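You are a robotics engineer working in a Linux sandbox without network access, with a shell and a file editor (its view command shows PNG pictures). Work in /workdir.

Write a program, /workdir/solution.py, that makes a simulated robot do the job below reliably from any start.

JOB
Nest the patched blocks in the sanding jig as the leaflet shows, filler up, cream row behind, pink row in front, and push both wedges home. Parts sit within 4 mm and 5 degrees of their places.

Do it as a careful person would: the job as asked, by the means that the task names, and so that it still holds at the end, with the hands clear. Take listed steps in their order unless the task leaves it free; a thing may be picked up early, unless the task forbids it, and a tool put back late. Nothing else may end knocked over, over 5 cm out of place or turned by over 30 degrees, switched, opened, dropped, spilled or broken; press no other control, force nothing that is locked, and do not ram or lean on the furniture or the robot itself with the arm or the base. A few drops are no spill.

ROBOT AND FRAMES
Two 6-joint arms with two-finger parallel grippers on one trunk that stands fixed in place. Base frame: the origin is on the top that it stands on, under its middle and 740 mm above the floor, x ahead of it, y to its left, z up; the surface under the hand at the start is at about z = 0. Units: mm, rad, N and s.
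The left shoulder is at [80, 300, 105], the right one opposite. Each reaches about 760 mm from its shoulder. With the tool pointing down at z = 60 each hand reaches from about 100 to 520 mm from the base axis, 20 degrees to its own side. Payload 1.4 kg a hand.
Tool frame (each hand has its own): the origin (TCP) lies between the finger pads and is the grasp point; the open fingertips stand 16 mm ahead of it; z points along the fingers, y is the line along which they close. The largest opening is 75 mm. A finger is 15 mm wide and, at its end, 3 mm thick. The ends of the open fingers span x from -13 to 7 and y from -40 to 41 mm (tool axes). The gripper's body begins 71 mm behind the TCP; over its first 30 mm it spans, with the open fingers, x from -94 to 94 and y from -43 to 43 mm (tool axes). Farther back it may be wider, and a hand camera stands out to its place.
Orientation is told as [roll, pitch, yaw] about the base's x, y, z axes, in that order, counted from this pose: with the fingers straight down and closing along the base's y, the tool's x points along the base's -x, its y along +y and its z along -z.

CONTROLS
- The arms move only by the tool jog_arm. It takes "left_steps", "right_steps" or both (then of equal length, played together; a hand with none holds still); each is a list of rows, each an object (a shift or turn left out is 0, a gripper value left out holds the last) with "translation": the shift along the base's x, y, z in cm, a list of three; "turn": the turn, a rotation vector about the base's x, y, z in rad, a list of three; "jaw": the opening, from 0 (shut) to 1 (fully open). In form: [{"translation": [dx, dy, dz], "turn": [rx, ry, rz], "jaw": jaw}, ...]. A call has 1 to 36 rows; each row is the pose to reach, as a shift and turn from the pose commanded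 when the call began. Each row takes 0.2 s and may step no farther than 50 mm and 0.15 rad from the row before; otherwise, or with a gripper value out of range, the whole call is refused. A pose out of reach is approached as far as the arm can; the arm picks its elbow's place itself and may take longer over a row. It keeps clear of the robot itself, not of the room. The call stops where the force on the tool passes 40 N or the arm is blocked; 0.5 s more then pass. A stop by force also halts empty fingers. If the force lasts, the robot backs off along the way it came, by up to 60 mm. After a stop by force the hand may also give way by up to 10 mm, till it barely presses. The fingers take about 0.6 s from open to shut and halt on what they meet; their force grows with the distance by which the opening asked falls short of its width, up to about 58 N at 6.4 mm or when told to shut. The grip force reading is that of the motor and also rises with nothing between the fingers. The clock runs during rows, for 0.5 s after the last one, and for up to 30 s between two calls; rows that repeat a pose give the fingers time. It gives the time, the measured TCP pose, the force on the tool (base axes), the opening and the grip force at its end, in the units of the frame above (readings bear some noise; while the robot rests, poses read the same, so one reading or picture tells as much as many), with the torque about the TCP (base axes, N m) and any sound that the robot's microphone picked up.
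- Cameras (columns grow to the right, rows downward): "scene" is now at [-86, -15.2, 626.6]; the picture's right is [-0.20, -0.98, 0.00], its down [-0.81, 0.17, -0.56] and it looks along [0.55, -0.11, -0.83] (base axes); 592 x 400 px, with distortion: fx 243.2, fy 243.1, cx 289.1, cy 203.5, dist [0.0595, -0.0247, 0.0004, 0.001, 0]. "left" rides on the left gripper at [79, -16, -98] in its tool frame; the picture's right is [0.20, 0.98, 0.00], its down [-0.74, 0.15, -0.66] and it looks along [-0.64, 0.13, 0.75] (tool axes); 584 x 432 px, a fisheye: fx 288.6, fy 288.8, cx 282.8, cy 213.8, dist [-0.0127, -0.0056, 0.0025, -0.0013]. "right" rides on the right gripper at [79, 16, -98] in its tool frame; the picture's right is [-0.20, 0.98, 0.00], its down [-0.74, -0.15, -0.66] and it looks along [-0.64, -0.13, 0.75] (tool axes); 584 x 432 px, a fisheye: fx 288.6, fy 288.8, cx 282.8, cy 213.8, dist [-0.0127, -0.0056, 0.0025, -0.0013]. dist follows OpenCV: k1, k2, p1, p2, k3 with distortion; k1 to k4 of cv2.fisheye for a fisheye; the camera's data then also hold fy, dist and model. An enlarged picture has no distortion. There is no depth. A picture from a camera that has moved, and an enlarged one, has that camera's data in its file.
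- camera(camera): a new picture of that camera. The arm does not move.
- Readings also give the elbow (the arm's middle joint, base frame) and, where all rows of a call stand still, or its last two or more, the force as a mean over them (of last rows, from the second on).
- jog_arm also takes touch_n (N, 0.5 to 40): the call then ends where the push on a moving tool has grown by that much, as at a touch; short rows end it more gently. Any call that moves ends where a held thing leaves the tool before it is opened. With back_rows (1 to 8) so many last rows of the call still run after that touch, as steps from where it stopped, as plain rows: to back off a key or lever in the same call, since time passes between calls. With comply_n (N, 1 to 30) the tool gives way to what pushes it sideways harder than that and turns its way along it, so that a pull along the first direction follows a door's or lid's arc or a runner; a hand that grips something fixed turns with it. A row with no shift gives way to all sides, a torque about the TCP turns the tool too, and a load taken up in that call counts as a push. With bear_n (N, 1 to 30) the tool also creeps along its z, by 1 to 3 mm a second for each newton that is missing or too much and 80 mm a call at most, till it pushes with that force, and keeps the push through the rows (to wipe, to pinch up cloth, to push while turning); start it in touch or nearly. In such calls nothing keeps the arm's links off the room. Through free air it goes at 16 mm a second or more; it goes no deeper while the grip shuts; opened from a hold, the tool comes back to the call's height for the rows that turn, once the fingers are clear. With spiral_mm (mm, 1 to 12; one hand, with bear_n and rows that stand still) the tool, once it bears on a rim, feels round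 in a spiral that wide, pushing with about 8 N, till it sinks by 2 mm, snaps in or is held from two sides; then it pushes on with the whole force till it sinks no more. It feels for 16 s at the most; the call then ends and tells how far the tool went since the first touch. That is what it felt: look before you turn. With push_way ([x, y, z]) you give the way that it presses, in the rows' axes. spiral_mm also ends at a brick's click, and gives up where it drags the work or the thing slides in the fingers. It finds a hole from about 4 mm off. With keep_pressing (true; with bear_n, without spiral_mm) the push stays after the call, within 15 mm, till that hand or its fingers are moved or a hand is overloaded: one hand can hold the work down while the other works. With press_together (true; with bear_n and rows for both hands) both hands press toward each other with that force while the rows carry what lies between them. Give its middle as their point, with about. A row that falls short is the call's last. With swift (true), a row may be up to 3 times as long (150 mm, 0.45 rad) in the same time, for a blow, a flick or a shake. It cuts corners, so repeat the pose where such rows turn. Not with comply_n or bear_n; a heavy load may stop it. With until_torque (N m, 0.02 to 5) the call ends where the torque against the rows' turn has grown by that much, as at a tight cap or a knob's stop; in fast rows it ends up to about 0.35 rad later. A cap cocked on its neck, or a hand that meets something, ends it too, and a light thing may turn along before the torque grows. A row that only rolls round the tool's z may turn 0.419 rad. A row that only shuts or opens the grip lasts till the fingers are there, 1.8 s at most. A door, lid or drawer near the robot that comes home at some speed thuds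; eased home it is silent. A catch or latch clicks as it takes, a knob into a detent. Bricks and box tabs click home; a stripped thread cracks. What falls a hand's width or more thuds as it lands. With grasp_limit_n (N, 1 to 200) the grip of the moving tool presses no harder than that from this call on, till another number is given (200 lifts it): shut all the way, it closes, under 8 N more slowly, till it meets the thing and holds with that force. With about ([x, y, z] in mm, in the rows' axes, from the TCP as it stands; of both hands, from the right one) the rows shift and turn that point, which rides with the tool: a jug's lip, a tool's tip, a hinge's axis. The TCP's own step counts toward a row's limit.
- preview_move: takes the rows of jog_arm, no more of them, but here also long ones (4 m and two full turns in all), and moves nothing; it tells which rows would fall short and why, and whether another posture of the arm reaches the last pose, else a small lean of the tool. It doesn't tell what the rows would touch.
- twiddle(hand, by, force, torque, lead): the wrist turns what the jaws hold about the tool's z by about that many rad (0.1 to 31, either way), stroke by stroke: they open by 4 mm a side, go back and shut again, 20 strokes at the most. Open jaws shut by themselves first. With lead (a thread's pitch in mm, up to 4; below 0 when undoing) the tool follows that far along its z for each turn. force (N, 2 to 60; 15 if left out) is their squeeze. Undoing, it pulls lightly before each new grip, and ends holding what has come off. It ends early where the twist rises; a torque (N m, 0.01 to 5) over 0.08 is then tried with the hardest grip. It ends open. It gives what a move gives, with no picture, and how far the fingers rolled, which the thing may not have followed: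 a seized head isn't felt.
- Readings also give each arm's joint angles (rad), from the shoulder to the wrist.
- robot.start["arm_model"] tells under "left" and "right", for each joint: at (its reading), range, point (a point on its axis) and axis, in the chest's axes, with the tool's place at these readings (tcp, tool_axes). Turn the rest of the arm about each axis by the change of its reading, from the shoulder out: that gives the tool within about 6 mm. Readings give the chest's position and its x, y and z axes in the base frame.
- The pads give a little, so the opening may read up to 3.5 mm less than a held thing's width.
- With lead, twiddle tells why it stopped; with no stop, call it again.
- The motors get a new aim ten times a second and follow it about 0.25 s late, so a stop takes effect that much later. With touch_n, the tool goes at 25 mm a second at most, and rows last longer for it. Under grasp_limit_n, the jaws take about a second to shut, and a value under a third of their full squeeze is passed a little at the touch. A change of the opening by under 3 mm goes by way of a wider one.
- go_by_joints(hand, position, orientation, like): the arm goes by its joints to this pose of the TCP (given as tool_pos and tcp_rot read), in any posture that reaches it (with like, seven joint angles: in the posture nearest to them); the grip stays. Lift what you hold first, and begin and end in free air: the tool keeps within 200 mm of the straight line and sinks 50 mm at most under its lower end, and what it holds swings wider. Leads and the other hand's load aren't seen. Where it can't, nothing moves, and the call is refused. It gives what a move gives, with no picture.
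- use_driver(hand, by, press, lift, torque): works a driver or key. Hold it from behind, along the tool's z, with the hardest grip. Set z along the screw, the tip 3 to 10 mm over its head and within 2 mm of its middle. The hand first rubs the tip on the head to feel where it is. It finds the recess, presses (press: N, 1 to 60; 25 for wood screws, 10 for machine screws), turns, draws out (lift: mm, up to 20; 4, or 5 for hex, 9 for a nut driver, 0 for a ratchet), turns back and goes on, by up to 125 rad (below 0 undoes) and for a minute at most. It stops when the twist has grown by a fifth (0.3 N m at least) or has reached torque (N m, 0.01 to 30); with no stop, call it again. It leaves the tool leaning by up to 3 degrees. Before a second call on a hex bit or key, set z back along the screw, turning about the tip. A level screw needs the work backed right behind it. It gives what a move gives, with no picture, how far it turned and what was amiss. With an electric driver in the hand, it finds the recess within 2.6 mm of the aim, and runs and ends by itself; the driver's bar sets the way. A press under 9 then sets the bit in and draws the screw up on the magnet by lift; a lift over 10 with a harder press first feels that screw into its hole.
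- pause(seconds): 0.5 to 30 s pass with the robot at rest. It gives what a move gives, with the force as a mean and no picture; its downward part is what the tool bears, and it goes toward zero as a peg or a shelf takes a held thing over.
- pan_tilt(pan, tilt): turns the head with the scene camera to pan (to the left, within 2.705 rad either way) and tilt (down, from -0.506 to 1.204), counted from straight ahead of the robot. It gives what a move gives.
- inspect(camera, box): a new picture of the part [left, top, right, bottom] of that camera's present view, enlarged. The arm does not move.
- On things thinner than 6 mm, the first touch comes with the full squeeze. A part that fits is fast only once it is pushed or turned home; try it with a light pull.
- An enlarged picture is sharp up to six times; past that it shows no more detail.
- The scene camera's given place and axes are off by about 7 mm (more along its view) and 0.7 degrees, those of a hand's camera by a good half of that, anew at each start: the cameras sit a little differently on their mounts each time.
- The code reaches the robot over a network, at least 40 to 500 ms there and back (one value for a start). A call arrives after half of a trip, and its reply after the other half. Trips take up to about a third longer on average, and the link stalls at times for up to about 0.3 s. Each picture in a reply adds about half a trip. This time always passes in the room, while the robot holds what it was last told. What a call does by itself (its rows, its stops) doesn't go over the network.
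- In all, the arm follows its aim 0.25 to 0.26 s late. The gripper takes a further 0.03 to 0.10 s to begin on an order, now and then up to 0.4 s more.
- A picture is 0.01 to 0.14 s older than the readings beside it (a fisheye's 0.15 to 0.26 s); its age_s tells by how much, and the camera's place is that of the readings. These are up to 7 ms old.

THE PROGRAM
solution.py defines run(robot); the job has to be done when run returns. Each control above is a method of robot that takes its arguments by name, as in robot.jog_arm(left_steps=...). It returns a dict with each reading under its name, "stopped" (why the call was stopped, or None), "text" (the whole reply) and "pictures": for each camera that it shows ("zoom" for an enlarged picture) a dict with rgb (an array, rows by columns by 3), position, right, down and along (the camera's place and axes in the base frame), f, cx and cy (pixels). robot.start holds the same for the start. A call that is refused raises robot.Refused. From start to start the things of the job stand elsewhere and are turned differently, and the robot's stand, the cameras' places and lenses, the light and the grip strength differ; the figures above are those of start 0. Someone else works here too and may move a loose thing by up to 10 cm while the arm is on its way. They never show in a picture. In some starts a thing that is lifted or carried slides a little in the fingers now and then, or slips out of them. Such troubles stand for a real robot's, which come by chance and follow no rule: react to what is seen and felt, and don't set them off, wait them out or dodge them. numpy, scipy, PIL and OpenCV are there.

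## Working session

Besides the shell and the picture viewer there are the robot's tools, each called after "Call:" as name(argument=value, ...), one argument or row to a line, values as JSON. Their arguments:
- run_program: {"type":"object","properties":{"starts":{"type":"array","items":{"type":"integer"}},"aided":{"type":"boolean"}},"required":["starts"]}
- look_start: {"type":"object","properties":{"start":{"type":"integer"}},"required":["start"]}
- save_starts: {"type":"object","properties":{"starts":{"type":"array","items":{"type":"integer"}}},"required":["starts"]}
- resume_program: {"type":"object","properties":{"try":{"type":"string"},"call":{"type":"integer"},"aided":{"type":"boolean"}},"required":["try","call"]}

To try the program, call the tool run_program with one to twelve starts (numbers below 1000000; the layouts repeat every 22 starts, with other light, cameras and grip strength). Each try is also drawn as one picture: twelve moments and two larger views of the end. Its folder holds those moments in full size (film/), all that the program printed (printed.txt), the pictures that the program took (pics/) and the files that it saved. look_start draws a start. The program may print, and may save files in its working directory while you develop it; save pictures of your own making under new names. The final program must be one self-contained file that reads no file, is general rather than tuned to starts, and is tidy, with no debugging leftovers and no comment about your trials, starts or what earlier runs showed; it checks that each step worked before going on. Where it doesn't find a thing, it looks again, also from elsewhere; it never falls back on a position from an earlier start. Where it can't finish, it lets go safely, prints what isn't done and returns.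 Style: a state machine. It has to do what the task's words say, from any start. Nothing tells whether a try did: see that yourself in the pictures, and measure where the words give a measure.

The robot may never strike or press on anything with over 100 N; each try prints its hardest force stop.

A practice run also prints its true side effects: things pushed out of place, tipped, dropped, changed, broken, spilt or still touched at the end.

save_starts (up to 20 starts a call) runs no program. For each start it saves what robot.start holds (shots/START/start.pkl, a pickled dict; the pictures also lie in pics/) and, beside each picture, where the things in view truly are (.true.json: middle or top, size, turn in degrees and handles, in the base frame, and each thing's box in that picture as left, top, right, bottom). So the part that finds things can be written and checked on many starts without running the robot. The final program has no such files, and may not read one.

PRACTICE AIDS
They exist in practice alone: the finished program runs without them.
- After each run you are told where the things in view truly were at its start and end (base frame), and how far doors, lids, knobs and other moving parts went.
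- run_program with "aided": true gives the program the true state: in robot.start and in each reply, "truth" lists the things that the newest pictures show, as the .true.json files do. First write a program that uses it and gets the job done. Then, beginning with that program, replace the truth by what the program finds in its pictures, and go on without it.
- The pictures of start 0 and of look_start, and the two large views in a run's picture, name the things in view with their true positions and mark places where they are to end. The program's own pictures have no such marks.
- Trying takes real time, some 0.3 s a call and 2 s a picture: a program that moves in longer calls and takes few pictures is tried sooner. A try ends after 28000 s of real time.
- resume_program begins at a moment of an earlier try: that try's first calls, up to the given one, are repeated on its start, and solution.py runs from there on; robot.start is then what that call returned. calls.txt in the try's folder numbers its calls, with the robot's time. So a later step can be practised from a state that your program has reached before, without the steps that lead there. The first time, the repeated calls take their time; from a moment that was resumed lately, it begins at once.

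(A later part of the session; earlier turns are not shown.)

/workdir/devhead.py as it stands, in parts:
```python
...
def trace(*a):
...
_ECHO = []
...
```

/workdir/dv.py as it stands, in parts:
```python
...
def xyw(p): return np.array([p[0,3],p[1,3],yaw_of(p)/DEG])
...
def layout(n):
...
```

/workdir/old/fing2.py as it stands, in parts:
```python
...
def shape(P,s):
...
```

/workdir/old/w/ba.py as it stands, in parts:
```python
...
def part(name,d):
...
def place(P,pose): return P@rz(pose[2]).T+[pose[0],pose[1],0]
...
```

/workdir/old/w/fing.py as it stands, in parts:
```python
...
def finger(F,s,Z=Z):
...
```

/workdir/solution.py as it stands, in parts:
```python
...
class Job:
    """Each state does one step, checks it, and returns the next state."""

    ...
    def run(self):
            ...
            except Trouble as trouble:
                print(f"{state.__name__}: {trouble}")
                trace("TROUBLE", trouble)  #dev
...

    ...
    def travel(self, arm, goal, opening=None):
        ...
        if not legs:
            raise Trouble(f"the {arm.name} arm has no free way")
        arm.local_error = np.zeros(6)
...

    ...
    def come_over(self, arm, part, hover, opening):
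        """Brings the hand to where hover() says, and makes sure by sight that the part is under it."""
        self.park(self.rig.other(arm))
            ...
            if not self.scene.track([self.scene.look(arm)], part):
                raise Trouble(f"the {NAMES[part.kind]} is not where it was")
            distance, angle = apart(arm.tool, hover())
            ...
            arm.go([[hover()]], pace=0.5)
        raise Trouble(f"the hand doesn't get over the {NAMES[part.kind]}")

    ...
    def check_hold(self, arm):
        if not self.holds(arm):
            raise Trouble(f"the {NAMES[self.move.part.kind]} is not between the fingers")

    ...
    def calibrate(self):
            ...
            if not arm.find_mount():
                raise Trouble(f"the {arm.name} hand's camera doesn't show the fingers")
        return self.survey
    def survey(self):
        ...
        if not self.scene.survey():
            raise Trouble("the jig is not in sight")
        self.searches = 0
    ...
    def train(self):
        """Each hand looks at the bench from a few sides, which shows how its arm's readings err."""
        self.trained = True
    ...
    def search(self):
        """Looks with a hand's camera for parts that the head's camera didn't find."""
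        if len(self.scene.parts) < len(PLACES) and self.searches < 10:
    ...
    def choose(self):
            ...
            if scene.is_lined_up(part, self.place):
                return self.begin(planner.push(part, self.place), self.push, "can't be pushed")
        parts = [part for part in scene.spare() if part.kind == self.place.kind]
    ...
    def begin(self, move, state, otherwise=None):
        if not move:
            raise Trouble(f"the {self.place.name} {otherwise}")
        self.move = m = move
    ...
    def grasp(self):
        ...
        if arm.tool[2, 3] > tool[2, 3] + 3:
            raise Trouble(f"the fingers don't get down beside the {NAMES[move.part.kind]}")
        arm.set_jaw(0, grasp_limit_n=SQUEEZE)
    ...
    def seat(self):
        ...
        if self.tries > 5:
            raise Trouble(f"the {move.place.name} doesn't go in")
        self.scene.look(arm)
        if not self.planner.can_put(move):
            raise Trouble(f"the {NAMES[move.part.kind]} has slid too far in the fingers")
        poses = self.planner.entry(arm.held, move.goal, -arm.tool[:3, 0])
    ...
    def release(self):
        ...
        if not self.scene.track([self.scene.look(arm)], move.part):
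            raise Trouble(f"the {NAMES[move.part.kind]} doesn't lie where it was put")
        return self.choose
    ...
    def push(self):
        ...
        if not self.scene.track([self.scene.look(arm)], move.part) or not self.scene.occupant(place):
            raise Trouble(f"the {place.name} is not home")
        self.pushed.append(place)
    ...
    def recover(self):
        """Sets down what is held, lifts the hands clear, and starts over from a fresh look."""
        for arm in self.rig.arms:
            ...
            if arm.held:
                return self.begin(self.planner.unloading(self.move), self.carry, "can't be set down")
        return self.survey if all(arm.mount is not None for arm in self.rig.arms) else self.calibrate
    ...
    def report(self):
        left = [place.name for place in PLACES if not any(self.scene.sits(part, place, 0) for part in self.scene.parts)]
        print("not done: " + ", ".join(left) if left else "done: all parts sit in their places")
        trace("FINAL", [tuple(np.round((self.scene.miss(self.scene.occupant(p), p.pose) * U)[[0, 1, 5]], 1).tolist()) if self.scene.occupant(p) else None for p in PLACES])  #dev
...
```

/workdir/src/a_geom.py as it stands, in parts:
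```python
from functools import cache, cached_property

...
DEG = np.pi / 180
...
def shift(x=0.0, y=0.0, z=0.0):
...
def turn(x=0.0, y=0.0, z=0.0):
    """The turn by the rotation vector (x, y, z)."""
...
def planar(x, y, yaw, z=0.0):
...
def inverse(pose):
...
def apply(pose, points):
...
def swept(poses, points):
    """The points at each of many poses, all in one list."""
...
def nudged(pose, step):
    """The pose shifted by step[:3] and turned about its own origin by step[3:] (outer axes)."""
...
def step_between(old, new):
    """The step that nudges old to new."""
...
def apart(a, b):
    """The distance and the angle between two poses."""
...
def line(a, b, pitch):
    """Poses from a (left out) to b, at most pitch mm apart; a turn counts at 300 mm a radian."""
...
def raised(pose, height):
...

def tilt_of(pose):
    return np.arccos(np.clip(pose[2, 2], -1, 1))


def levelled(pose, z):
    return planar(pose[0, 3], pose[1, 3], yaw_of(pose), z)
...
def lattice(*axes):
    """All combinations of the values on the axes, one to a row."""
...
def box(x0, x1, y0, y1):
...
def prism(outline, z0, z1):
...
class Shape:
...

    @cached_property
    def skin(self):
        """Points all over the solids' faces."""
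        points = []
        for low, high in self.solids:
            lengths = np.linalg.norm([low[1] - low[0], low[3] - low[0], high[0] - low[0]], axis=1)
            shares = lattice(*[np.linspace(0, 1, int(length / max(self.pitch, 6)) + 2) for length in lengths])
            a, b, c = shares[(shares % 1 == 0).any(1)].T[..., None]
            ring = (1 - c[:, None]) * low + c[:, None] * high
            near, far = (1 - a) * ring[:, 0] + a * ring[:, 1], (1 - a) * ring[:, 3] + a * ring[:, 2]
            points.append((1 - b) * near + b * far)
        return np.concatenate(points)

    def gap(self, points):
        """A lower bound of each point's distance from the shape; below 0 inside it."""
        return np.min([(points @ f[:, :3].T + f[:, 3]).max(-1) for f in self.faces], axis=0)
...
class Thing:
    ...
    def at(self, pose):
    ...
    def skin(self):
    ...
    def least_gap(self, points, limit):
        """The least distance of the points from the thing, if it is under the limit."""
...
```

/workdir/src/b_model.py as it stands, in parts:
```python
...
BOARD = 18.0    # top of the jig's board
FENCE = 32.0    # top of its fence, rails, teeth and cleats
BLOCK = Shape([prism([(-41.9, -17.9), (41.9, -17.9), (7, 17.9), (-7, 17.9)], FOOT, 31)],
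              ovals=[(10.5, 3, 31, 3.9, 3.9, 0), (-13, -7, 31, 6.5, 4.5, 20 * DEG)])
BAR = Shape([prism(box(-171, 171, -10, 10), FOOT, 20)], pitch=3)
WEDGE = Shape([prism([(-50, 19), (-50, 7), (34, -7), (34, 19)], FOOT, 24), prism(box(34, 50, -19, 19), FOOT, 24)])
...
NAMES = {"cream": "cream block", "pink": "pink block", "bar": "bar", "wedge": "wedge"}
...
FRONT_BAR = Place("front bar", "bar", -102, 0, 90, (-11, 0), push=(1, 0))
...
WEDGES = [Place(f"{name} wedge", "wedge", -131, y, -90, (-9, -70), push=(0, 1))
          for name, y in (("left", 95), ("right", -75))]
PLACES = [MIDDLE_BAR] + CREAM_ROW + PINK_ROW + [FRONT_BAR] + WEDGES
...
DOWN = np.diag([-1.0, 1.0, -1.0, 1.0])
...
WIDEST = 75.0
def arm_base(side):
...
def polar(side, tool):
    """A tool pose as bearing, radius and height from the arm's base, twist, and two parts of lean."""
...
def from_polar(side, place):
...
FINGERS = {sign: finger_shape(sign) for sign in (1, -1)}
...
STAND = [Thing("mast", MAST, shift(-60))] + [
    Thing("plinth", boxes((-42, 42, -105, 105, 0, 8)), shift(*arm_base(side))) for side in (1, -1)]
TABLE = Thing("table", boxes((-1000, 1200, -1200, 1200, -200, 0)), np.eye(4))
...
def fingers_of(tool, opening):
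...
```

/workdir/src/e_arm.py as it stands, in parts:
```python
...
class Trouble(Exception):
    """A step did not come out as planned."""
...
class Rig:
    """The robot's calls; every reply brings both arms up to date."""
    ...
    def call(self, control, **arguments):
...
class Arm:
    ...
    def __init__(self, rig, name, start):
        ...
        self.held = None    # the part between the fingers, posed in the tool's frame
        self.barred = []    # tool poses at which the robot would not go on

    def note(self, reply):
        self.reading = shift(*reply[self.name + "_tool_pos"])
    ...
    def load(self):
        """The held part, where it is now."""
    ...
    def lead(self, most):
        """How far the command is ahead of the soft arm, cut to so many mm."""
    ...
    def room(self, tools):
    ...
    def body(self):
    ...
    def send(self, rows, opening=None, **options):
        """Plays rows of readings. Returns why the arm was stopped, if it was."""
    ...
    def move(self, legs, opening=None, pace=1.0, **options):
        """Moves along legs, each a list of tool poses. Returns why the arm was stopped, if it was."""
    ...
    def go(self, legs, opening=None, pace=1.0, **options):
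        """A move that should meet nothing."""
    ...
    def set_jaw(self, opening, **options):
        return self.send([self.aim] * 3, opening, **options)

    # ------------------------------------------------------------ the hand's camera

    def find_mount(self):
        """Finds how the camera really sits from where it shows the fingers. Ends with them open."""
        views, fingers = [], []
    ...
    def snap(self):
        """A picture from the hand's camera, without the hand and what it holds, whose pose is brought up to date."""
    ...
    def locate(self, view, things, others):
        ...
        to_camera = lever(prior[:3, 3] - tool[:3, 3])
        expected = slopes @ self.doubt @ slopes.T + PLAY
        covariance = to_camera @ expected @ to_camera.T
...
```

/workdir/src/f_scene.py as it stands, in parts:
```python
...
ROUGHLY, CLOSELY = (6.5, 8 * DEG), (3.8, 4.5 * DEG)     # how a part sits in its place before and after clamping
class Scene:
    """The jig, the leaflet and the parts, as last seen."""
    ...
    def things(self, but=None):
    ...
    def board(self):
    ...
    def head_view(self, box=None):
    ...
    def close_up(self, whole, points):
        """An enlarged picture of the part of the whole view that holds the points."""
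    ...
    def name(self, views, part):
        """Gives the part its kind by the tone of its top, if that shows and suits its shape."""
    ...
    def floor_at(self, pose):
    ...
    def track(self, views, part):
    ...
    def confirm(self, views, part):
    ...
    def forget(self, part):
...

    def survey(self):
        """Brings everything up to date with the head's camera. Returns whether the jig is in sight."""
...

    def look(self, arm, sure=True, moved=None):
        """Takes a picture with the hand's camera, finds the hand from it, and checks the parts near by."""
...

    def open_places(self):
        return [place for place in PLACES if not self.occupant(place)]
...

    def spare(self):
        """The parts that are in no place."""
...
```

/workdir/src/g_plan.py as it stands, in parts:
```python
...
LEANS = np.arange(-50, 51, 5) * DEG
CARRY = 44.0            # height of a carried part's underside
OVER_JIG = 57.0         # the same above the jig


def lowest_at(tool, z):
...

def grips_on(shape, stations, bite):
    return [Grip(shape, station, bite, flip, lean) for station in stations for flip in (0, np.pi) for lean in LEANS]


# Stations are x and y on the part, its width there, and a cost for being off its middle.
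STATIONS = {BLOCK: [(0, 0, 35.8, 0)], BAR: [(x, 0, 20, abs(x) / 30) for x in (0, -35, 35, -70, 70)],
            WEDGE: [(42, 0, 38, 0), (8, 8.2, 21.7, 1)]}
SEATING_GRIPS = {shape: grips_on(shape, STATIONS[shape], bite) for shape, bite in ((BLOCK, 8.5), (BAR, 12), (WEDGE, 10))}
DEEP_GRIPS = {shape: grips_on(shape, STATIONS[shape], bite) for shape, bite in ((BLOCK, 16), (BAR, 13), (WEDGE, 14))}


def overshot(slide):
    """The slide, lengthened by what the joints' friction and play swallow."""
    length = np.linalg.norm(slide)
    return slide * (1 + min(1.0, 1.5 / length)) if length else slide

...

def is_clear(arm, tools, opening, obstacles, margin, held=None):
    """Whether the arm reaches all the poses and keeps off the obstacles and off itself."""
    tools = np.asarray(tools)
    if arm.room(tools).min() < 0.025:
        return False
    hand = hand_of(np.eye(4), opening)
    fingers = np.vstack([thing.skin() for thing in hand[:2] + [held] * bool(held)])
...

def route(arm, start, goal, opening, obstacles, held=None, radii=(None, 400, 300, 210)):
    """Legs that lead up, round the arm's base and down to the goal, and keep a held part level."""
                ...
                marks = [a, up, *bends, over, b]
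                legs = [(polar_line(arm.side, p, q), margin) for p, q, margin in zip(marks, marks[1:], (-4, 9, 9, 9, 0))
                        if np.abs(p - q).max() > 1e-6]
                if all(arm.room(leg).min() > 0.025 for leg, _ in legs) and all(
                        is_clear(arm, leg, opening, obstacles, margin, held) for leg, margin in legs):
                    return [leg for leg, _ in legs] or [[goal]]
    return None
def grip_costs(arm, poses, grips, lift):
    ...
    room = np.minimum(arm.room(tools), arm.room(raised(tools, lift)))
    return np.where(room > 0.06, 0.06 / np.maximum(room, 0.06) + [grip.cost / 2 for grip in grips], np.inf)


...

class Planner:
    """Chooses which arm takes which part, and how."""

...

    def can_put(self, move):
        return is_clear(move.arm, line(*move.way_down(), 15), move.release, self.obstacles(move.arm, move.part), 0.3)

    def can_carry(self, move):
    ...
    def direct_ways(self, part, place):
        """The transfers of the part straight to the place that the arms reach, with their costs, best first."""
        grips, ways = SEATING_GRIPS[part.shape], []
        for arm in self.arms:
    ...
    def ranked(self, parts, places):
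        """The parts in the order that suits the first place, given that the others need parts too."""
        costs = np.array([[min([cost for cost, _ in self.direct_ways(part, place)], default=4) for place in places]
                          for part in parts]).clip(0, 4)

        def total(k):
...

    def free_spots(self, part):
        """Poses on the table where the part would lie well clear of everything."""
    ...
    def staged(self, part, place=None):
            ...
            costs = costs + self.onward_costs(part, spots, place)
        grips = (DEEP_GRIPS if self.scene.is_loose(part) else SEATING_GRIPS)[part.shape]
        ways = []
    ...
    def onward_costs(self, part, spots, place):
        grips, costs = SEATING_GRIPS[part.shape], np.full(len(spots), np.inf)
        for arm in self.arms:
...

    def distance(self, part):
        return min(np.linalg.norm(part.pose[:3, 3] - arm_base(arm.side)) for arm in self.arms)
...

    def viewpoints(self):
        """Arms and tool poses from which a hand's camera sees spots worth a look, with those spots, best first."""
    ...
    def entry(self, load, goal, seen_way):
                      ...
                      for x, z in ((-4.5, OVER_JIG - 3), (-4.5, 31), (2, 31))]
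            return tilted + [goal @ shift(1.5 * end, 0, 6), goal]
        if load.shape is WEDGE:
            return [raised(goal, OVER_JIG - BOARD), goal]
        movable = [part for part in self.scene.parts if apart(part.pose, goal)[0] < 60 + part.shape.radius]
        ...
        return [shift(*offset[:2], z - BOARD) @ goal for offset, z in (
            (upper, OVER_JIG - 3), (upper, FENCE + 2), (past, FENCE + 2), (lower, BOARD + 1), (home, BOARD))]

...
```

```bash
cd /workdir && cp -r src old/src_mid && python3 - <<'EOF'
import re
p='src/g_plan.py';t=open(p).read()

t=t.replace('''def grips_on(shape, stations, bite):
    return [Grip(shape, station, bite, flip, lean) for station in stations for flip in (0, np.pi) for lean in LEANS]


# Stations are x and y on the part, its width there, and a cost for being off its middle.
STATIONS = {BLOCK: [(0, 0, 35.8, 0)], BAR: [(x, 0, 20, abs(x) / 30) for x in (0, -35, 35, -70, 70)],
            WEDGE: [(42, 0, 38, 0), (8, 8.2, 21.7, 1)]}
SEATING_GRIPS = {shape: grips_on(shape, STATIONS[shape], bite) for shape, bite in ((BLOCK, 8.5), (BAR, 12), (WEDGE, 10))}
DEEP_GRIPS = {shape: grips_on(shape, STATIONS[shape], bite) for shape, bite in ((BLOCK, 16), (BAR, 13), (WEDGE, 14))}
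''','''# Stations are x and y on the part, its width there, and a cost for being off its middle.
STATIONS = {BLOCK: [(0, 0, 35.8, 0)], BAR: [(x, 0, 20, abs(x) / 30) for x in (0, -35, 35, -70, 70)],
            WEDGE: [(42, 0, 38, 0), (8, 8.2, 21.7, 1)]}
BITES = {BLOCK: (8.5, 16), BAR: (12, 13), WEDGE: (10, 14)}      # how far down the fingers hold: in the jig, elsewhere


@cache
def grips_on(shape, deep=False, aside=0.0):
    return [Grip(shape, (x + aside, *rest), BITES[shape][deep], flip, lean)
            for x, *rest in STATIONS[shape] for flip in (0, np.pi) for lean in LEANS]
''')

t=t.replace('''def route(arm, start, goal, opening, obstacles, held=None, radii=(None, 400, 300, 210)):''',
'''def route(arm, start, goal, opening, obstacles, held=None, radii=(None, 400, 300, 210), margin=9):''')
t=t.replace('''                legs = [(polar_line(arm.side, p, q), margin) for p, q, margin in zip(marks, marks[1:], (-4, 9, 9, 9, 0))
                        if np.abs(p - q).max() > 1e-6]
                if all(arm.room(leg).min() > 0.025 for leg, _ in legs) and all(
                        is_clear(arm, leg, opening, obstacles, margin, held) for leg, margin in legs):
''','''                legs = [(polar_line(arm.side, p, q), gap) for p, q, gap in zip(marks, marks[1:], (-4, *[margin] * 3, 0))
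                        if np.abs(p - q).max() > 1e-6]
                if all(arm.room(leg).min() > 0.025 for leg, _ in legs) and all(
                        is_clear(arm, leg, opening, obstacles, gap, held) for leg, gap in legs):
''')
t=t.replace('''    if arm.room(tools).min() < 0.025:
        return False
''','''    if arm.room(tools).min() < 0.025 or margin > 4 and mishaps(arm.barred, tools, 20).any():
        return False
''')
t=t.replace('''def is_clear(arm, tools, opening''','''def mishaps(poses, tools, height):
    """How many of the poses lie near each of the tool poses, above or below it by up to that height."""
    count = np.zeros(np.shape(tools)[:-2])
    for pose in poses:
        offsets = (tools - pose)[..., :3, 3] / [20, 20, height]
        cosine = ((tools * pose)[..., :3, :3].sum((-1, -2)) - 1) / 2
        count += (np.linalg.norm(offsets, axis=-1) < 1) & (cosine > np.cos(12 * DEG))
    return count


def is_clear(arm, tools, opening''')
t=t.replace('''    return np.where(room > 0.06, 0.06 / np.maximum(room, 0.06) + [grip.cost / 2 for grip in grips], np.inf)
''','''    costs = 0.06 / np.maximum(room, 0.06) + [grip.cost / 2 for grip in grips] + 3 * mishaps(arm.shunned, tools, 150)
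    return np.where((room > 0.06) & (costs < 9), costs, np.inf)
''')
t=t.replace('''    def can_put(self, move):
        return is_clear(move.arm, line(*move.way_down(), 15), move.release, self.obstacles(move.arm, move.part), 0.3)
''','''    def can_put(self, move, margin=0.3):
        return is_clear(move.arm, line(*move.way_down(), 15), move.release, self.obstacles(move.arm, move.part), margin)
''')
t=t.replace("grips, ways = SEATING_GRIPS[part.shape], []","grips, ways = grips_on(part.shape, aside=place.aside), []")
t=t.replace("grips = (DEEP_GRIPS if self.scene.is_loose(part) else SEATING_GRIPS)[part.shape]","grips = grips_on(part.shape, self.scene.is_loose(part))")
t=t.replace("grips, costs = SEATING_GRIPS[part.shape], np.full(len(spots), np.inf)","grips, costs = grips_on(part.shape, aside=place.aside), np.full(len(spots), np.inf)")
open(p,'w').write(t)

p='src/e_arm.py';t=open(p).read()
t=t.replace('''        self.barred = []    # tool poses at which the robot would not go on
''','''        self.barred = []    # tool poses at which the robot would not go on
        self.shunned = []   # tool poses at which a step failed
''')
open(p,'w').write(t)
EOF
cat > t_reach.py <<'EOF'
from dv import *
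job=layout(0);arm=job.rig.arms[0]
for shape,name in((BLOCK,'block'),(WEDGE,'wedge'),(BAR,'bar')):
    G=grips_on(shape,True)
    print(name)
    for a in range(0,181,15):
        ok=[]
        for r in range(90,760,10):
            pose=shift(*arm_base(1))@planar(r,0,a*DEG)
            c=grip_costs(arm,pose,G,22);good=False
            for k in np.argsort(c)[:12]:
                if c[k]<9:
                    m=Transfer(arm,Thing(name,shape,pose),G[k],None);h,n,t=m.way_in()
                    if is_clear(arm,line(h,n,15)+line(n,t,8),G[k].width+16,[TABLE]+STAND,2): good=True;break
            ok.append('#' if good else '.')
        print('%4d'%a,''.join(ok),90+10*(''.join(ok).find('#')),90+10*(''.join(ok).rfind('#')))
EOF
python3 t_reach.py
```

```text
block
   0 ...######################################################.......... 120 650
  15 ....#####################################################.......... 130 650
  30 .....##################################################............ 140 630
  45 ......##############################################............... 150 600
  60 ....###############################################................ 130 590
  75 ...##########################################...................... 120 530
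  90 ....####################################........................... 130 480
 105 ...##########################################...................... 120 530
 120 ....###############################################................ 130 590
 135 ......##############################################............... 150 600
 150 .....##################################################............ 140 630
 165 ....#####################################################.......... 130 650
 180 ...######################################################.......... 120 650
wedge
   0 ########################################################........... 90 640
  15 ########################################################........... 90 640
  30 .######################################################............ 100 630
  45 ..###################################################.............. 110 610
  60 ...################################################................ 120 590
  75 ...###########################################..................... 120 540
  90 ...######################################.......................... 120 490
 105 .....#########################################..................... 140 540
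 120 .....###############################################............... 140 600
 135 .......################################################............ 160 630
 150 .........#################################################......... 180 660
 165 ........#####################################################...... 170 690
 180 ........#####################################################...... 170 690
bar
   0 ....##########################################################..... 130 700
  15 .....########################################################...... 140 690
  30 .....######################################################........ 140 670
  45 ......#################################################............ 150 630
  60 ....################################################............... 130 600
  75 ...##########################################...................... 120 530
  90 ....######################################......................... 130 500
 105 ...##########################################...................... 120 530
 120 ....################################################............... 130 600
 135 ......#################################################............ 150 630
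 150 .....######################################################........ 140 670
 165 .....########################################################...... 140 690
 180 ....##########################################################..... 130 700
```

```bash
cd /workdir && python3 - <<'EOF'
p='src/g_plan.py';t=open(p).read()
a=t.index('    def distance(self, part):');b=t.index('    def viewpoints(self):')
t=t[:a]+'''    def nearest_arm(self, part):
        return min(self.arms, key=lambda arm: np.linalg.norm(part.pose[:3, 3] - arm_base(arm.side)))

    def gaps(self, part, poses, points, limit):
        """For the part at each of the poses, how far these points of it are from all else, up to the limit."""
        points = swept(poses.reshape(-1, 4, 4), np.array(points, float))
        gaps = np.full(len(points), float(limit))
        for thing in self.scene.things(but=part) + STAND:
            near = np.linalg.norm(points - thing.pose[:3, 3], axis=1) < thing.shape.radius + limit
            if near.any():
                gaps[near] = np.minimum(gaps[near], thing.gap(points[near]))
        return gaps.reshape(*poses.shape[:-2], -1).min(-1)

    def hardship(self, part, poses):
        """About how many mm the part lacks, at each of the poses, to lie where fingers easily get round it."""
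        offsets = poses[..., None, :3, 3] - [arm_base(arm.side) for arm in self.arms]
        radius = np.linalg.norm(offsets, axis=-1)
        lengthwise = np.abs((offsets * poses[..., None, :3, 0]).sum(-1)) / radius
        reach = np.maximum(radius - 460 - 150 * lengthwise, 200 - radius).clip(0) + 0.15 * np.abs(radius - 340)
        x, y, width, _ = STATIONS[part.shape][0]
        beside = self.gaps(part, poses, [(x, y + side * (width / 2 + 6), 20) for side in (1, -1)], 12)
        return reach.min(-1) + 4 * (12 - beside) + 0.5 * (110 - self.gaps(part, poses, [(x, y, 150)], 110))

    def lane(self, part):
        """The part at poses along the straight way to the handy middle of the nearest arm's reach."""
        offset = part.pose[:3, 3] - arm_base(self.nearest_arm(part).side)
        radius = np.linalg.norm(offset)
        end = shift(*offset * (np.clip(radius, 230, 520) / radius - 1)) @ part.pose
        return [part.at(pose) for pose in [part.pose] + line(part.pose, end, 25)]

    def easing(self, part):
        """A move that makes a part easier to pick up: another one is taken out of its way, or it is slid."""
        lane = self.lane(part)
        points = np.vstack([thing.skin() for thing in lane])
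        blockers = [other for other in self.scene.parts
                    if other is not part and self.scene.is_loose(other) and other.least_gap(points, 22) < 22]
        blockers.sort(key=lambda other: self.hardship(other, other.pose))
        for other in blockers:
            if move := self.staged(other, keep_free=lane):
                return move
        return next(filter(None, map(self.stroke, [part] + blockers)), None)

    def stroke(self, part):
        """The stroke that leaves a loose part handiest; pressing on its top is the last resort."""
        outline = part.shape.foot
        least = self.gaps(part, part.pose, outline, 10) - 1
        for slides in (side_slides(part.shape), top_slides(part.shape)):
            poses = part.pose @ np.array([slide.poses for slide in slides])
            gains = self.hardship(part, part.pose) - self.hardship(part, poses) - 0.1 * STROKE_LENGTHS
            gains[np.maximum.accumulate(self.gaps(part, poses, outline, 10) < least, axis=1)] = 0
            for k in np.argsort(-gains.max(1)):
                if gains[k].max() < 10:
                    break
                if stroke := self.stroke_for(part, slides[k], STROKE_LENGTHS[gains[k].argmax()]):
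                    stroke.expected = poses[k, gains[k].argmax()]  #dev
                    return stroke
        return None

    def stroke_for(self, part, slide, length):
        arm = self.nearest_arm(part)
        starts = slide.starts(part.pose, polar(arm.side, part.pose @ DOWN)[0])
        ends = shift(*(length + STROKE_GAP) * (part.pose[:3, :3] @ slide.way)) @ starts
        usable = (np.minimum(arm.room(starts), arm.room(ends)) > 0.04) & (mishaps(arm.shunned, starts, 150) == 0)
        for start, end in list(zip(starts[usable], ends[usable]))[:9]:
            hover = above(arm, start, 35)
            down = line(hover, raised(start, 20), 10) + line(raised(start, 20), start, 10)
            if is_clear(arm, down + line(start, end, 15), 0, self.obstacles(arm, part), 2) and (
                    slide.on_top or is_clear(arm, down, 0, [part], 0)) and self.can_come(arm, hover, 0):
                return Stroke(arm, part, [hover, start, end])
        return None

'''+t[b:]

t=t.replace('''class Planner:
''','''STROKE_STEP, STROKE_GAP = 5.0, 5.0
STROKE_LENGTHS = np.arange(1, 21) * STROKE_STEP
STROKE_AXES = np.array([turn(y=-lean) @ turn(z=twist) @ DOWN for lean, twist in lattice(
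    np.r_[0, 10, -10, 20, -20, 30, -30, 40:71:5] * DEG, [np.pi / 2, -np.pi / 2, 0])])


class Slide:
    """How a part moves, in its own frame, under a finger that goes straight on and doesn't slip on it.

    Pushed at a side, the part turns as the friction on the table lets it; pressed on its top, it just goes along.
    """

    def __init__(self, shape, contact, way, inward=None):
        self.contact, self.way, self.inward, self.on_top = contact, way, inward, inward is None
        spoke = (contact - shape.inside.mean(0)) * [1, 1, 0]
        sluggishness = shape.inside.var(0).sum() + spoke @ spoke
        self.poses, pose = [], np.eye(4)
        for _ in STROKE_LENGTHS:
            axes = pose[:3, :3]
            spin = np.cross(axes @ spoke, way) / sluggishness * (not self.on_top)
            force = way - np.cross(spin, axes @ spoke)
            if self.on_top or force @ axes @ inward > 0.8 * np.linalg.norm(force):
                pose = nudged(pose @ shift(*contact), STROKE_STEP * np.r_[way, spin]) @ shift(*-contact)
            self.poses.append(pose)

    def starts(self, pose, bearing):
        """Tool poses, the most upright first, with the shut fingers just short of the contact."""
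        contact, starts = apply(pose, self.contact), []
        blade = np.vstack([finger.shape.rim for finger in fingers_of(np.eye(4), 0)])
        for axes in turn(z=bearing) @ STROKE_AXES:
            for depth in (4,) if self.on_top else (16, 9, 5):
                tool = lowest_at(axes, contact[2] - depth)
                low = apply(tool, blade)
                low = low[low[:, 2] < contact[2] - 3.5 * self.on_top]
                inward = np.zeros(3) if self.on_top else pose[:3, :3] @ self.inward
                front = np.average(low, 0, np.exp(low @ inward / 1.5))
                starts.append(shift(*(contact - front - STROKE_GAP * inward)[:2]) @ tool)
        return np.array(starts)


@cache
def side_slides(shape):
    edges = zip(shape.points[shape.weights == 1], shape.sides[shape.weights == 1, 1])
    edges = [(point, -normal) for point, normal in edges
             if np.linalg.norm(shape.corners - point, axis=1).min() > 5][::2 + 3 * (shape is BAR)]
    return [Slide(shape, point, apply(turn(z=angle), inward), inward)
            for point, inward in edges for angle in np.arange(-45, 46, 15) * DEG]


@cache
def top_slides(shape):
    """The finger presses so far back on the top that the part won't tip."""
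    spots = shape.inside[(shape.gap(shape.inside) < -6) & (np.abs(shape.inside[:, 0]) < 45)][::3]
    ways = [apply(turn(z=angle), [1, 0, 0]) for angle in np.arange(24) * 15 * DEG]
    return [Slide(shape, np.r_[spot[:2], shape.height], way) for spot in spots for way in ways
            if shape.gap(spot + 22 * way) < 0 and abs(np.cross(spot - shape.inside.mean(0), way)[2]) < 12]


class Planner:
''')

a=t.index('    def free_spots(self, part):');b=t.index('        grips = grips_on(part.shape, self.scene.is_loose(part))')
t=t[:a]+'''    def free_spots(self, part, keep_free=()):
        """Poses on the table where the part would lie well clear of everything."""
        spots = lattice(np.arange(-420, 61, 35), np.arange(-490, 491, 35), np.arange(12) * 30 * DEG)
        poses = np.array([self.scene.jig.pose @ planar(*spot) for spot in spots])
        points = swept(poses, part.shape.foot)
        free = apply(inverse(self.scene.jig.pose), points)[:, 0] > -480
        for thing in self.scene.things(but=part) + STAND + list(keep_free):
            near = np.flatnonzero(np.linalg.norm(points - thing.pose[:3, 3], axis=1) < thing.shape.radius + 40)
            free[near] &= thing.gap(points[near]) > (45 if thing in STAND else 30)
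        return poses[free.reshape(len(poses), -1).all(1)]

    def staged(self, part, place=None, keep_free=()):
        """A transfer to a handy spot on the table; with a place, to one from which it goes there directly."""
        spots = self.free_spots(part, keep_free)
        costs = np.linalg.norm(spots[:, :3, 3] - part.pose[:3, 3], axis=1) / 400 + self.hardship(part, spots) / 25
        if place:
            costs = costs + self.onward_costs(part, spots, place)
'''+t[b:]
open(p,'w').write(t)

p='src/a_geom.py';t=open(p).read()
t=t.replace('''    def gap(self, points):
        """A lower bound''','''    @cached_property
    def foot(self):
        """Some points along the outline, a little above what the shape stands on."""
        return self.rim[self.rim[:, 2] < self.low[2] + 0.1][::3] + [0, 0, 4]

    @cached_property
    def inside(self):
        """Points that fill the shape's section at half its height."""
        points = lattice(*[np.arange(self.low[k] + 1, self.high[k], 3) for k in (0, 1)], [self.height / 2])
        return points[self.gap(points) < 0]

    def gap(self, points):
        """A lower bound''')
t=t.replace('''def tilt_of(pose):
    return np.arccos(np.clip(pose[2, 2], -1, 1))


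''','')
open(p,'w').write(t)
EOF
cat > src/h_job.py <<'EOF'
from g_plan import *


# ---------------------------------------------------------------- the job, as a state machine

SQUEEZE, TOUCH, PUSH = 40.0, 12.0, 22.0     # N
OVERSHOOT = {BAR: 28.0, WEDGE: 20.0}        # how far the soft arm is aimed beyond a push's end
PATIENCE, MOST_STEPS = 10, 90               # troubles without progress; steps in all


class Job:
    """Each state does one step, checks it, and returns the next state."""

    def __init__(self, robot):
        self.rig = Rig(robot)
        self.scene = Scene(self.rig)
        self.planner = Planner(self.scene)
        self.move = self.place = None
        self.trained = False
        self.pushed, self.pushes = set(), []    # places pushed home since the rows last changed; all pushes
        self.troubles = self.steps = self.most_filled = self.tries = self.searches = 0

    def run(self):
        state = self.calibrate
        while state:
            trace("STATE", state.__name__)  #dev
            try:
                state = state()
            except Trouble as trouble:
                print(f"{state.__name__}: {trouble}")
                trace("TROUBLE", trouble)  #dev
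                self.troubles += 1
                if self.move:
                    self.move.arm.shunned.append(self.move.arm.tool)
                state = self.recover if self.troubles <= PATIENCE + 2 else self.let_go

    # ------------------------------------------------------------ moves that the states share

    def travel(self, arm, goal, opening=None):
        obstacles = self.scene.obstacles() + self.rig.other(arm).body()
        span = arm.opening if opening is None else opening
        radii = (None, 400, 300, 210) if self.scene.jig else (210,)
        for stops in ([], [parked_tool(arm.side)])[:1 if arm.held else 2]:
            for margin in (9, 5):
                ways = [route(arm, a, b, span, obstacles, arm.held, radii, margin)
                        for a, b in zip([arm.tool] + stops, stops + [goal])]
                if all(ways):
                    arm.local_error = np.zeros(6)
                    arm.go(sum(ways, []), opening, pace=0.7 if arm.held else 1.0)
                    return
        raise Trouble(f"the {arm.name} arm has no free way")

    def park(self, *arms):
        for arm in arms:
            if apart(arm.tool, parked_tool(arm.side))[0] > 60:
                self.travel(arm, parked_tool(arm.side), min(arm.opening, 50))

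    def come_over(self, arm, part, hover, opening):
        """Brings the hand to where hover() says, and makes sure by sight that the part is under it."""
        self.park(self.rig.other(arm))
        self.travel(arm, hover(), opening)
        for _ in range(3):
            if not self.scene.track([self.scene.look(arm, sure=False, moved=part)], part):
                self.scene.forget(part)
                raise Trouble(f"the {NAMES[part.kind]} is not where it was")
            distance, angle = apart(arm.tool, hover())
            if distance < 6 and angle < 4 * DEG:
                return
            arm.go([[hover()]], pace=0.5)
        raise Trouble(f"the hand doesn't get over the {NAMES[part.kind]}")

    def holds(self, arm):
        return abs(arm.opening - self.move.grip.width + 1) < 4.5

    def check_hold(self, arm):
        if not self.holds(arm):
            raise Trouble(f"the {NAMES[self.move.part.kind]} is not between the fingers")

    # ------------------------------------------------------------ getting to know the bench

    def calibrate(self):
        for arm in self.rig.arms:
            if not arm.find_mount():
                raise Trouble(f"the {arm.name} hand's camera doesn't show the fingers")
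        return self.survey

    def survey(self):
        self.move = None
        self.park(*self.rig.arms)
        if not self.scene.survey():
            self.rig.call("pan_tilt", pan=(0.0, 0.6, -0.6)[self.troubles % 3], tilt=0.95)
            raise Trouble("the jig is not in sight")
        self.searches = 0
        return self.search if self.trained else self.train

    def train(self):
        """Each hand looks at the bench from a few sides, which shows how its arm's readings err."""
        self.trained = True
        for arm in self.rig.arms:
            self.park(self.rig.other(arm))
            bearing, radius = polar(arm.side, self.scene.jig.pose @ shift(-90))[:2]
            for swing, nearer, twist in ((0, 210, 0), (-0.3, 110, 1.0), (0.3, 110, -1.0)):
                tool = from_polar(arm.side, [bearing + swing, np.clip(radius - nearer, 240, 420), 115, twist, 0, 0])
                if self.planner.can_come(arm, tool, WIDEST):
                    self.travel(arm, tool, WIDEST)
                    self.scene.look(arm, sure=False)
        return self.search

    def search(self):
        """Looks with a hand's camera for parts that the head's camera didn't find."""
        if len(self.scene.parts) < len(PLACES) and self.searches < 10:
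            for arm, tool, seen in self.planner.viewpoints()[:25]:
                if self.planner.can_come(arm, tool, WIDEST):
                    self.searches += 1
                    self.scene.unseen[seen] = 0
                    self.park(self.rig.other(arm))
                    self.travel(arm, tool, WIDEST)
                    self.scene.look_for_parts(arm)
                    return self.search
        return self.choose

    # ------------------------------------------------------------ choosing the next step

    def places_left(self):
        return [place for place in PLACES if not self.scene.occupant(place) or place.push and place not in self.pushed]

    def is_spent(self):
        return self.troubles >= PATIENCE or self.steps > MOST_STEPS

    def choose(self):
        scene, planner, places = self.scene, self.planner, self.places_left()
        if len(PLACES) - len(places) > self.most_filled:
            self.most_filled, self.troubles = len(PLACES) - len(places), 0
        self.steps += 1
        if not places or self.is_spent():
            return self.review
        if scene.changed:
            return self.survey
        self.move, self.place, self.tries = None, places[0], 0
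        for part in scene.parts:
            if scene.is_lined_up(part, self.place):
                return self.begin(planner.push(part, self.place), self.push, "can't be pushed")
        parts = [part for part in scene.spare() if part.kind == self.place.kind]
        astray = [part for part in scene.spare()
                  if not scene.is_loose(part) and not any(scene.is_lined_up(part, place) for place in PLACES)]
        for part in sorted(astray, key=lambda part: apart(scene.on_jig(part), self.place.pose)[0]):
            if move := part in parts and planner.direct(part, self.place) or planner.staged(part):
                return self.begin(move, self.approach)
        parts = [part for part in parts if scene.is_loose(part)]
        parts = planner.ranked(parts, [place for place in places if place.kind == self.place.kind])
        for plan in (planner.direct, planner.staged):
            for part in parts:
                if move := plan(part, self.place):
                    return self.begin(move, self.approach)
        parts.sort(key=lambda part: planner.hardship(part, part.pose))
        move = next(filter(None, map(planner.easing, parts)), None)
        return self.begin(move, self.slide if isinstance(move, Stroke) else self.approach, "has no part within reach")

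    def begin(self, move, state, otherwise=None):
        if not move:
            raise Trouble(f"the {self.place.name} {otherwise}")
        self.move = move
        trace("PLAN", self.place.name, state.__name__, move.arm.name, move.part.kind, xyw(self.scene.on_jig(move.part)), *([polar(move.arm.side, t) for t in move.tools()[1:]] + [xyw(inverse(self.scene.jig.pose) @ getattr(move, "expected", move.part.pose))] if isinstance(move, Stroke) else [xyw(inverse(self.scene.jig.pose) @ move.goal), move.opening, polar(move.arm.side, move.part.pose @ move.grip.pose), polar(move.arm.side, move.goal @ move.grip.pose)]))  #dev
        return state

    # ------------------------------------------------------------ moving a part

    def approach(self):
        move = self.move
        self.come_over(move.arm, move.part, lambda: move.way_in()[0], max(move.opening, 50))
        return self.grasp

    def grasp(self):
        move, arm = self.move, self.move.arm
        hover, near, tool = move.way_in()
        arm.go([[near]], move.opening, pace=0.5)
        arm.go([[tool]], pace=0.3, touch_n=TOUCH)
        if arm.tool[2, 3] > tool[2, 3] + 3.5:
            raise Trouble(f"the fingers don't get down beside the {NAMES[move.part.kind]}")
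        arm.set_jaw(0, grasp_limit_n=SQUEEZE)
        self.check_hold(arm)
        self.scene.parts.remove(move.part)
        arm.held = move.part.at(inverse(arm.tool) @ move.part.pose)
        if move.place and apart(move.part.pose, move.goal)[0] < 12 and not move.place.push:
            return self.adjust
        arm.go([[near], [hover]], pace=0.4)
        self.check_hold(arm)
        arm.snap()
        return self.carry

    def carry(self):
        move, arm = self.move, self.move.arm
        self.travel(arm, move.way_down()[0])
        self.check_hold(arm)
        return self.seat if move.place else self.set_down

    def set_down(self):
        move, arm = self.move, self.move.arm
        self.scene.look(arm, sure=False)
        tool = move.way_down()[1]
        arm.go([[raised(tool, 10)]], pace=0.5)
        arm.move([[raised(tool, -1)]], pace=0.3, touch_n=TOUCH)
        self.check_hold(arm)
        return self.release

    def seat(self):
        """Lowers the held part into the jig, past one edge at a time, till it hangs just over the board."""
        move, arm = self.move, self.move.arm
        self.tries += 1
        if self.tries > 5:
            raise Trouble(f"the {move.place.name} doesn't go in")
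        self.scene.look(arm)
        if not self.planner.can_put(move, margin=-3.5):
            raise Trouble(f"the {NAMES[move.part.kind]} has slid too far in the fingers")
        poses = self.planner.entry(arm.held, move.goal, -arm.tool[:3, 0])
        tools = [pose @ inverse(arm.held.pose) for pose in poses]
        distance, angle = apart(arm.tool, tools[0])
        arm.go([[tools[0]]], pace=0.4)
        if distance > 16 or angle > 4 * DEG:
            return self.seat
        arm.move([[tool] for tool in tools[1:]], pace=0.3, touch_n=TOUCH)
        self.check_hold(arm)
        return self.adjust

    def adjust(self):
        """Looks whether the held part is down in its place, and slides it by what it is off."""
        move, arm = self.move, self.move.arm
        for slides, (most_off, most_up) in enumerate(((2, 4.5), (2.8, 6), (3.8, 9), (5.5, 11.5))):
            self.scene.look(arm)
            miss = step_between(move.goal, arm.load.pose)
            trace("SEAT", self.tries, slides, step_between(inverse(self.scene.jig.pose) @ move.goal, self.scene.on_jig(arm.load)) * U)  #dev
            off, up = np.linalg.norm(miss[:2]), (arm.load.skin() - move.part.at(move.goal).skin())[:, 2].max()
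            if off < most_off and up < most_up:
                return self.release
            if off > 12 or up > 17 or slides == 3:
                break
            tool = shift(*arm.lead(2 + 1.5 * slides)[:2]) @ nudged(arm.tool, -miss)
            arm.move([[raised(tool, max(miss[2], HOVER))], [raised(tool, HOVER)]], pace=0.3, touch_n=TOUCH)
            self.check_hold(arm)
        arm.go([[raised(arm.tool, OVER_JIG - arm.load.pose[2, 3])]], pace=0.3)
        self.check_hold(arm)
        return self.seat

    def release(self):
        move, arm = self.move, self.move.arm
        move.part.pose = levelled(arm.load.pose, self.scene.floor_at(arm.load.pose))
        self.scene.put_down(move.part)
        arm.held = None
        if move.place and move.place.kind != "wedge":
            self.pushed.clear()
        arm.relax(move.release)
        arm.go([[raised(arm.tool, move.grip.bite + 8)], [above(arm, arm.tool, 38)]], pace=0.5)
        if not self.scene.track([self.scene.look(arm, sure=False, moved=move.part)], move.part):
            raise Trouble(f"the {NAMES[move.part.kind]} doesn't lie where it was put")
        return self.choose

    def slide(self):
        """Slides a loose part with shut fingers; the survey then tells where it has got to."""
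        move, arm = self.move, self.move.arm
        self.come_over(arm, move.part, lambda: move.tools()[0], 0)
        start, end = move.tools()[1:]
        self.scene.forget(move.part)
        arm.move([[raised(start, 20)], [start]], pace=0.3, touch_n=TOUCH)
        arm.move([line(start, end, 20)], pace=0.2, touch_n=TOUCH)
        arm.go([[raised(arm.tool, 20)], [above(arm, arm.tool, 45)]], pace=0.4)
        return self.survey

    def push(self):
        move, arm, place = self.move, self.move.arm, self.place
        hover, before, end = move.tools()
        self.come_over(arm, move.part, lambda: hover, 0)
        way = self.scene.jig.pose[:3, :2] @ place.push
        beyond = OVERSHOOT[move.part.shape] + min(16, 8 * self.pushes.count(place))
        self.pushes.append(place)
        arm.go([[hover], [before]], pace=0.3, touch_n=TOUCH)
        arm.move([line(before, shift(*beyond * way) @ end, 10)], pace=0.3, touch_n=PUSH)
        trace("PUSHED", (arm.tool[:3, 3] - end[:3, 3]) @ way, step_between(end, arm.tool) * U)  #dev
        short = max(0, (end[:3, 3] - arm.tool[:3, 3]) @ way)
        back = shift(*-(short + 4) * way) @ end
        arm.go([[back], [raised(back, 25)], [above(arm, back, 45)]], pace=0.4)
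        move.part.pose = shift(*-short * way) @ self.scene.jig.pose @ place.pose
        self.scene.confirm([self.scene.look(arm, sure=False, moved=move.part)], move.part)
        if not self.scene.occupant(place):
            raise Trouble(f"the {place.name} is not home")
        self.pushed.add(place)
        return self.inspect if place is FRONT_BAR else self.choose

    def inspect(self):
        """Checks closely with the head's camera how the parts sit in the jig."""
        self.move = None
        self.park(*self.rig.arms)
        self.scene.inspect()
        trace("INSPECT", [tuple(np.round((self.scene.miss(q, p.pose) * U)[[0, 1, 5]], 1).tolist()) for p in PLACES for q in self.scene.parts if q.kind == p.kind and np.linalg.norm(self.scene.miss(q, p.pose)[:3]) < 20])  #dev
        return self.choose

    # ------------------------------------------------------------ mending and ending

    def recover(self):
        """Sets down what is held, lifts the hands clear, and starts over from a fresh look."""
        for arm in self.rig.arms:
            if arm.held and not self.holds(arm):
                arm.held = None
            if not arm.held and 3 < arm.opening < WIDEST - 20 and self.move and arm is self.move.arm:
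                arm.relax(arm.opening + 6)
            if arm.tool[2, 3] < 85:
                arm.move([[raised(arm.tool, 15)], [above(arm, arm.tool, 40)]], pace=0.4)
            if arm.held:
                return self.begin(self.planner.unloading(self.move), self.carry, "can't be set down")
        return self.survey if all(arm.mount is not None for arm in self.rig.arms) else self.calibrate

    def review(self):
        self.inspect()
        scene = self.scene
        self.pushed -= {place for place in WEDGES if not scene.is_home(place)}
        if self.places_left() and not self.is_spent():
            self.troubles += 1
            return self.search
        return self.report

    def let_go(self):
        """Lowers what is still held till it rests, opens the fingers and lifts the hands."""
        for arm in self.rig.arms:
            with suppress(Trouble):
                if arm.held:
                    arm.move([[raised(arm.tool, -arm.load.pose[2, 3])]], pace=0.3, touch_n=TOUCH)
                    arm.held = None
                    arm.relax(arm.opening + 10)
                arm.move([[above(arm, arm.tool, max(0, 100 - arm.tool[2, 3]))]], pace=0.4)
        return self.report

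    def report(self):
        left = [place.name for place in PLACES if not self.scene.is_home(place)]
        print("not done: " + ", ".join(left) if left else "done: all parts sit in their places")


def run(robot):
    Job(robot).run()
EOF
python3 - <<'EOF'
p='/workdir/src/e_arm.py';t=open(p).read()
t=t.replace('''        return self.send([self.aim] * 3, opening, **options)
''','''        return self.send([self.aim] * 3, opening, **options)

    def relax(self, opening):
        """Opens the fingers, and takes back a sideways lead that would make the freed hand jump."""
        return self.send([shift(*(self.lead(2) - self.lead(30))[:2]) @ self.aim] * 3, opening)
''')
open(p,'w').write(t)
p='/workdir/src/a_geom.py';t=open(p).read()
t=t.replace("from functools import","from contextlib import suppress\nfrom functools import")
open(p,'w').write(t)
p='/workdir/src/f_scene.py';t=open(p).read()
t=t.replace('''    def survey(self):''','''    def put_down(self, part):
        self.parts.append(part)
        self.misfits = [other for other in self.misfits if other is not part]

    def survey(self):''')
t=t.replace('''    def look(self, arm, sure=True, moved=None):''','''    def inspect(self):
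        """Refits the parts in the jig in enlarged pictures, and notes those that sit too loosely."""
        whole = self.head_view()
        views = [self.close_up(whole, apply(self.jig.pose, prism(box(-165, 25, y - 105, y + 105), 0, FENCE)).reshape(-1, 3))
                 for y in (-95, 95)]
        for part in [part for part in self.parts if not self.is_loose(part)]:
            self.confirm(views, part)
        self.misfits = []
        self.misfits = [part for place in PLACES
                        if not place.push and (part := self.occupant(place)) and not self.is_home(place)]

    def look(self, arm, sure=True, moved=None):''')
a=t.index('    def open_places(self):');b=t.index('    def spare(self):')
t=t[:a]+'''    def is_home(self, place):
        return any(self.sits(part, place, CLOSELY) for part in self.parts)

'''+t[b:]
open(p,'w').write(t)
p='/workdir/src/g_plan.py';t=open(p).read()
t=t.replace('''OVER_JIG = 57.0         # the same above the jig
''','''OVER_JIG = 57.0         # the same above the jig
HOVER = 1.2             # a part is let go this far above the board, so that it slides freely till then
''')
t=t.replace("return tilted + [goal @ shift(1.5 * end, 0, 6), goal]","return tilted + [goal @ shift(1.5 * end, 0, 6), raised(goal, HOVER)]")
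t=t.replace("return [raised(goal, OVER_JIG - BOARD), goal]","return [raised(goal, OVER_JIG - BOARD), raised(goal, HOVER)]")
t=t.replace("(lower, BOARD + 1), (home, BOARD))]","(lower, BOARD + 2), (home, BOARD + HOVER))]")
t=t.replace('''        """The parts in the order that suits the first place, given that the others need parts too."""
''','''        """The parts in the order that suits the first place, given that the others need parts too."""
        if len(parts) < 2:
            return parts
''')
t=t.replace("def route(arm, start, goal, opening, obstacles, held=None, radii=(None, 400, 300, 210), margin=9):","def route(arm, start, goal, opening, obstacles, held=None, radii=RADII, margin=9):")
t=t.replace('''CARRY = 44.0 ''','''RADII = (None, 400, 300, 210)       # at which a hand may swing round its arm's base; None is its own
CARRY = 44.0 ''')
open(p,'w').write(t)
p='/workdir/src/h_job.py';t=open(p).read()
t=t.replace("radii = (None, 400, 300, 210) if self.scene.jig else (210,)","radii = RADII if self.scene.jig else RADII[-1:]")
open(p,'w').write(t)
EOF
cat > t_plan.py <<'EOF'
"""dry planning on stored layouts"""
from dv import *
for n in sys.argv[1:]:
    job=layout(n);sc=job.scene;devhead._ECHO.clear()
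    out=[];t0=time.time();cur={a:parked_tool(a.side) for a in job.rig.arms};worst=0
    for it in range(60):
        t1=time.time()
        try: s=job.choose()
        except Trouble as e:
            p=[p for p in sc.spare() if p.kind==job.place.kind];out.append('!!%s%s'%(job.place.kind,[xyw(sc.on_jig(q)).round().tolist() for q in p]))
            if not p: break
            p[0].pose=sc.jig.pose@job.place.pose;continue
        worst=max(worst,time.time()-t1)
        if s==job.review:break
        m=job.move;a=m.arm
        if s==job.push:
            out.append('push'+a.name[0]);m.part.pose=sc.jig.pose@job.place.pose;job.pushed.add(job.place);continue
        if s==job.slide:
            T=m.tools();d=T[2][:3,3]-T[1][:3,3];R=lambda p:np.linalg.norm(p[:3,3]-arm_base(a.side))
            out.append('SLIDE%s(%d>%d,turn%d,len%d,lean%d,z%d)'%(m.part.kind[0],R(m.part.pose),R(m.expected),step_between(m.part.pose,m.expected)[5]/DEG,np.linalg.norm(d),np.degrees(np.arccos(-T[1][2,2])),apply(T[1],FINGERS[1].corners)[:,2].min()));m.part.pose=m.expected;continue
        ok=route(a,cur[a],m.way_in()[0],max(50,m.opening),job.planner.obstacles(a))
        cur={b:parked_tool(b.side) for b in job.rig.arms};cur[a]=above(a,m.goal@m.grip.pose,38)
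        out.append(('' if m.place else 'S')+m.part.kind[0]+a.name[0].upper()+str(int(round(np.degrees(polar(a.side,m.goal@m.grip.pose)[5]))))+('' if ok else '!!route')+('' if m.opening>m.grip.width+12 else '~%d'%(m.opening-m.grip.width)))
        m.part.pose=m.goal if not m.place or m.place.push else sc.jig.pose@m.place.pose
    print(n,round(time.time()-t0),round(worst),' '.join(out),flush=True)
EOF
(timeout 550 python3 t_plan.py 0 7 15 10 2 3 4 > /tmp/p1.txt 2>&1 &  timeout 550 python3 t_plan.py 5 19 16 8 9 11 > /tmp/p2.txt 2>&1; wait); cat /tmp/p1.txt /tmp/p2.txt
```

```text
Traceback (most recent call last):
  File "/workdir/t_plan.py", line 8, in <module>
    try: s=job.choose()
           ~~~~~~~~~~^^
  File "/workdir/src/h_job.py", line 153, in choose
    if move := plan(part, self.place):
               ~~~~^^^^^^^^^^^^^^^^^^
  File "/workdir/src/g_plan.py", line 291, in staged
    grips = grips_on(part.shape, self.scene.is_loose(part))
  File "/workdir/src/g_plan.py", line 36, in grips_on
    return [Grip(shape, (x + aside, *rest), BITES[shape][deep], flip, lean)
                                            ~~~~~~~~~~~~^^^^^^
TypeError: tuple indices must be integers or slices, not numpy.bool
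Traceback (most recent call last):
  File "/workdir/t_plan.py", line 8, in <module>
    try: s=job.choose()
           ~~~~~~~~~~^^
  File "/workdir/src/h_job.py", line 153, in choose
    if move := plan(part, self.place):
               ~~~~^^^^^^^^^^^^^^^^^^
  File "/workdir/src/g_plan.py", line 291, in staged
    grips = grips_on(part.shape, self.scene.is_loose(part))
  File "/workdir/src/g_plan.py", line 36, in grips_on
    return [Grip(shape, (x + aside, *rest), BITES[shape][deep], flip, lean)
                                            ~~~~~~~~~~~~^^^^^^
TypeError: tuple indices must be integers or slices, not numpy.bool
```

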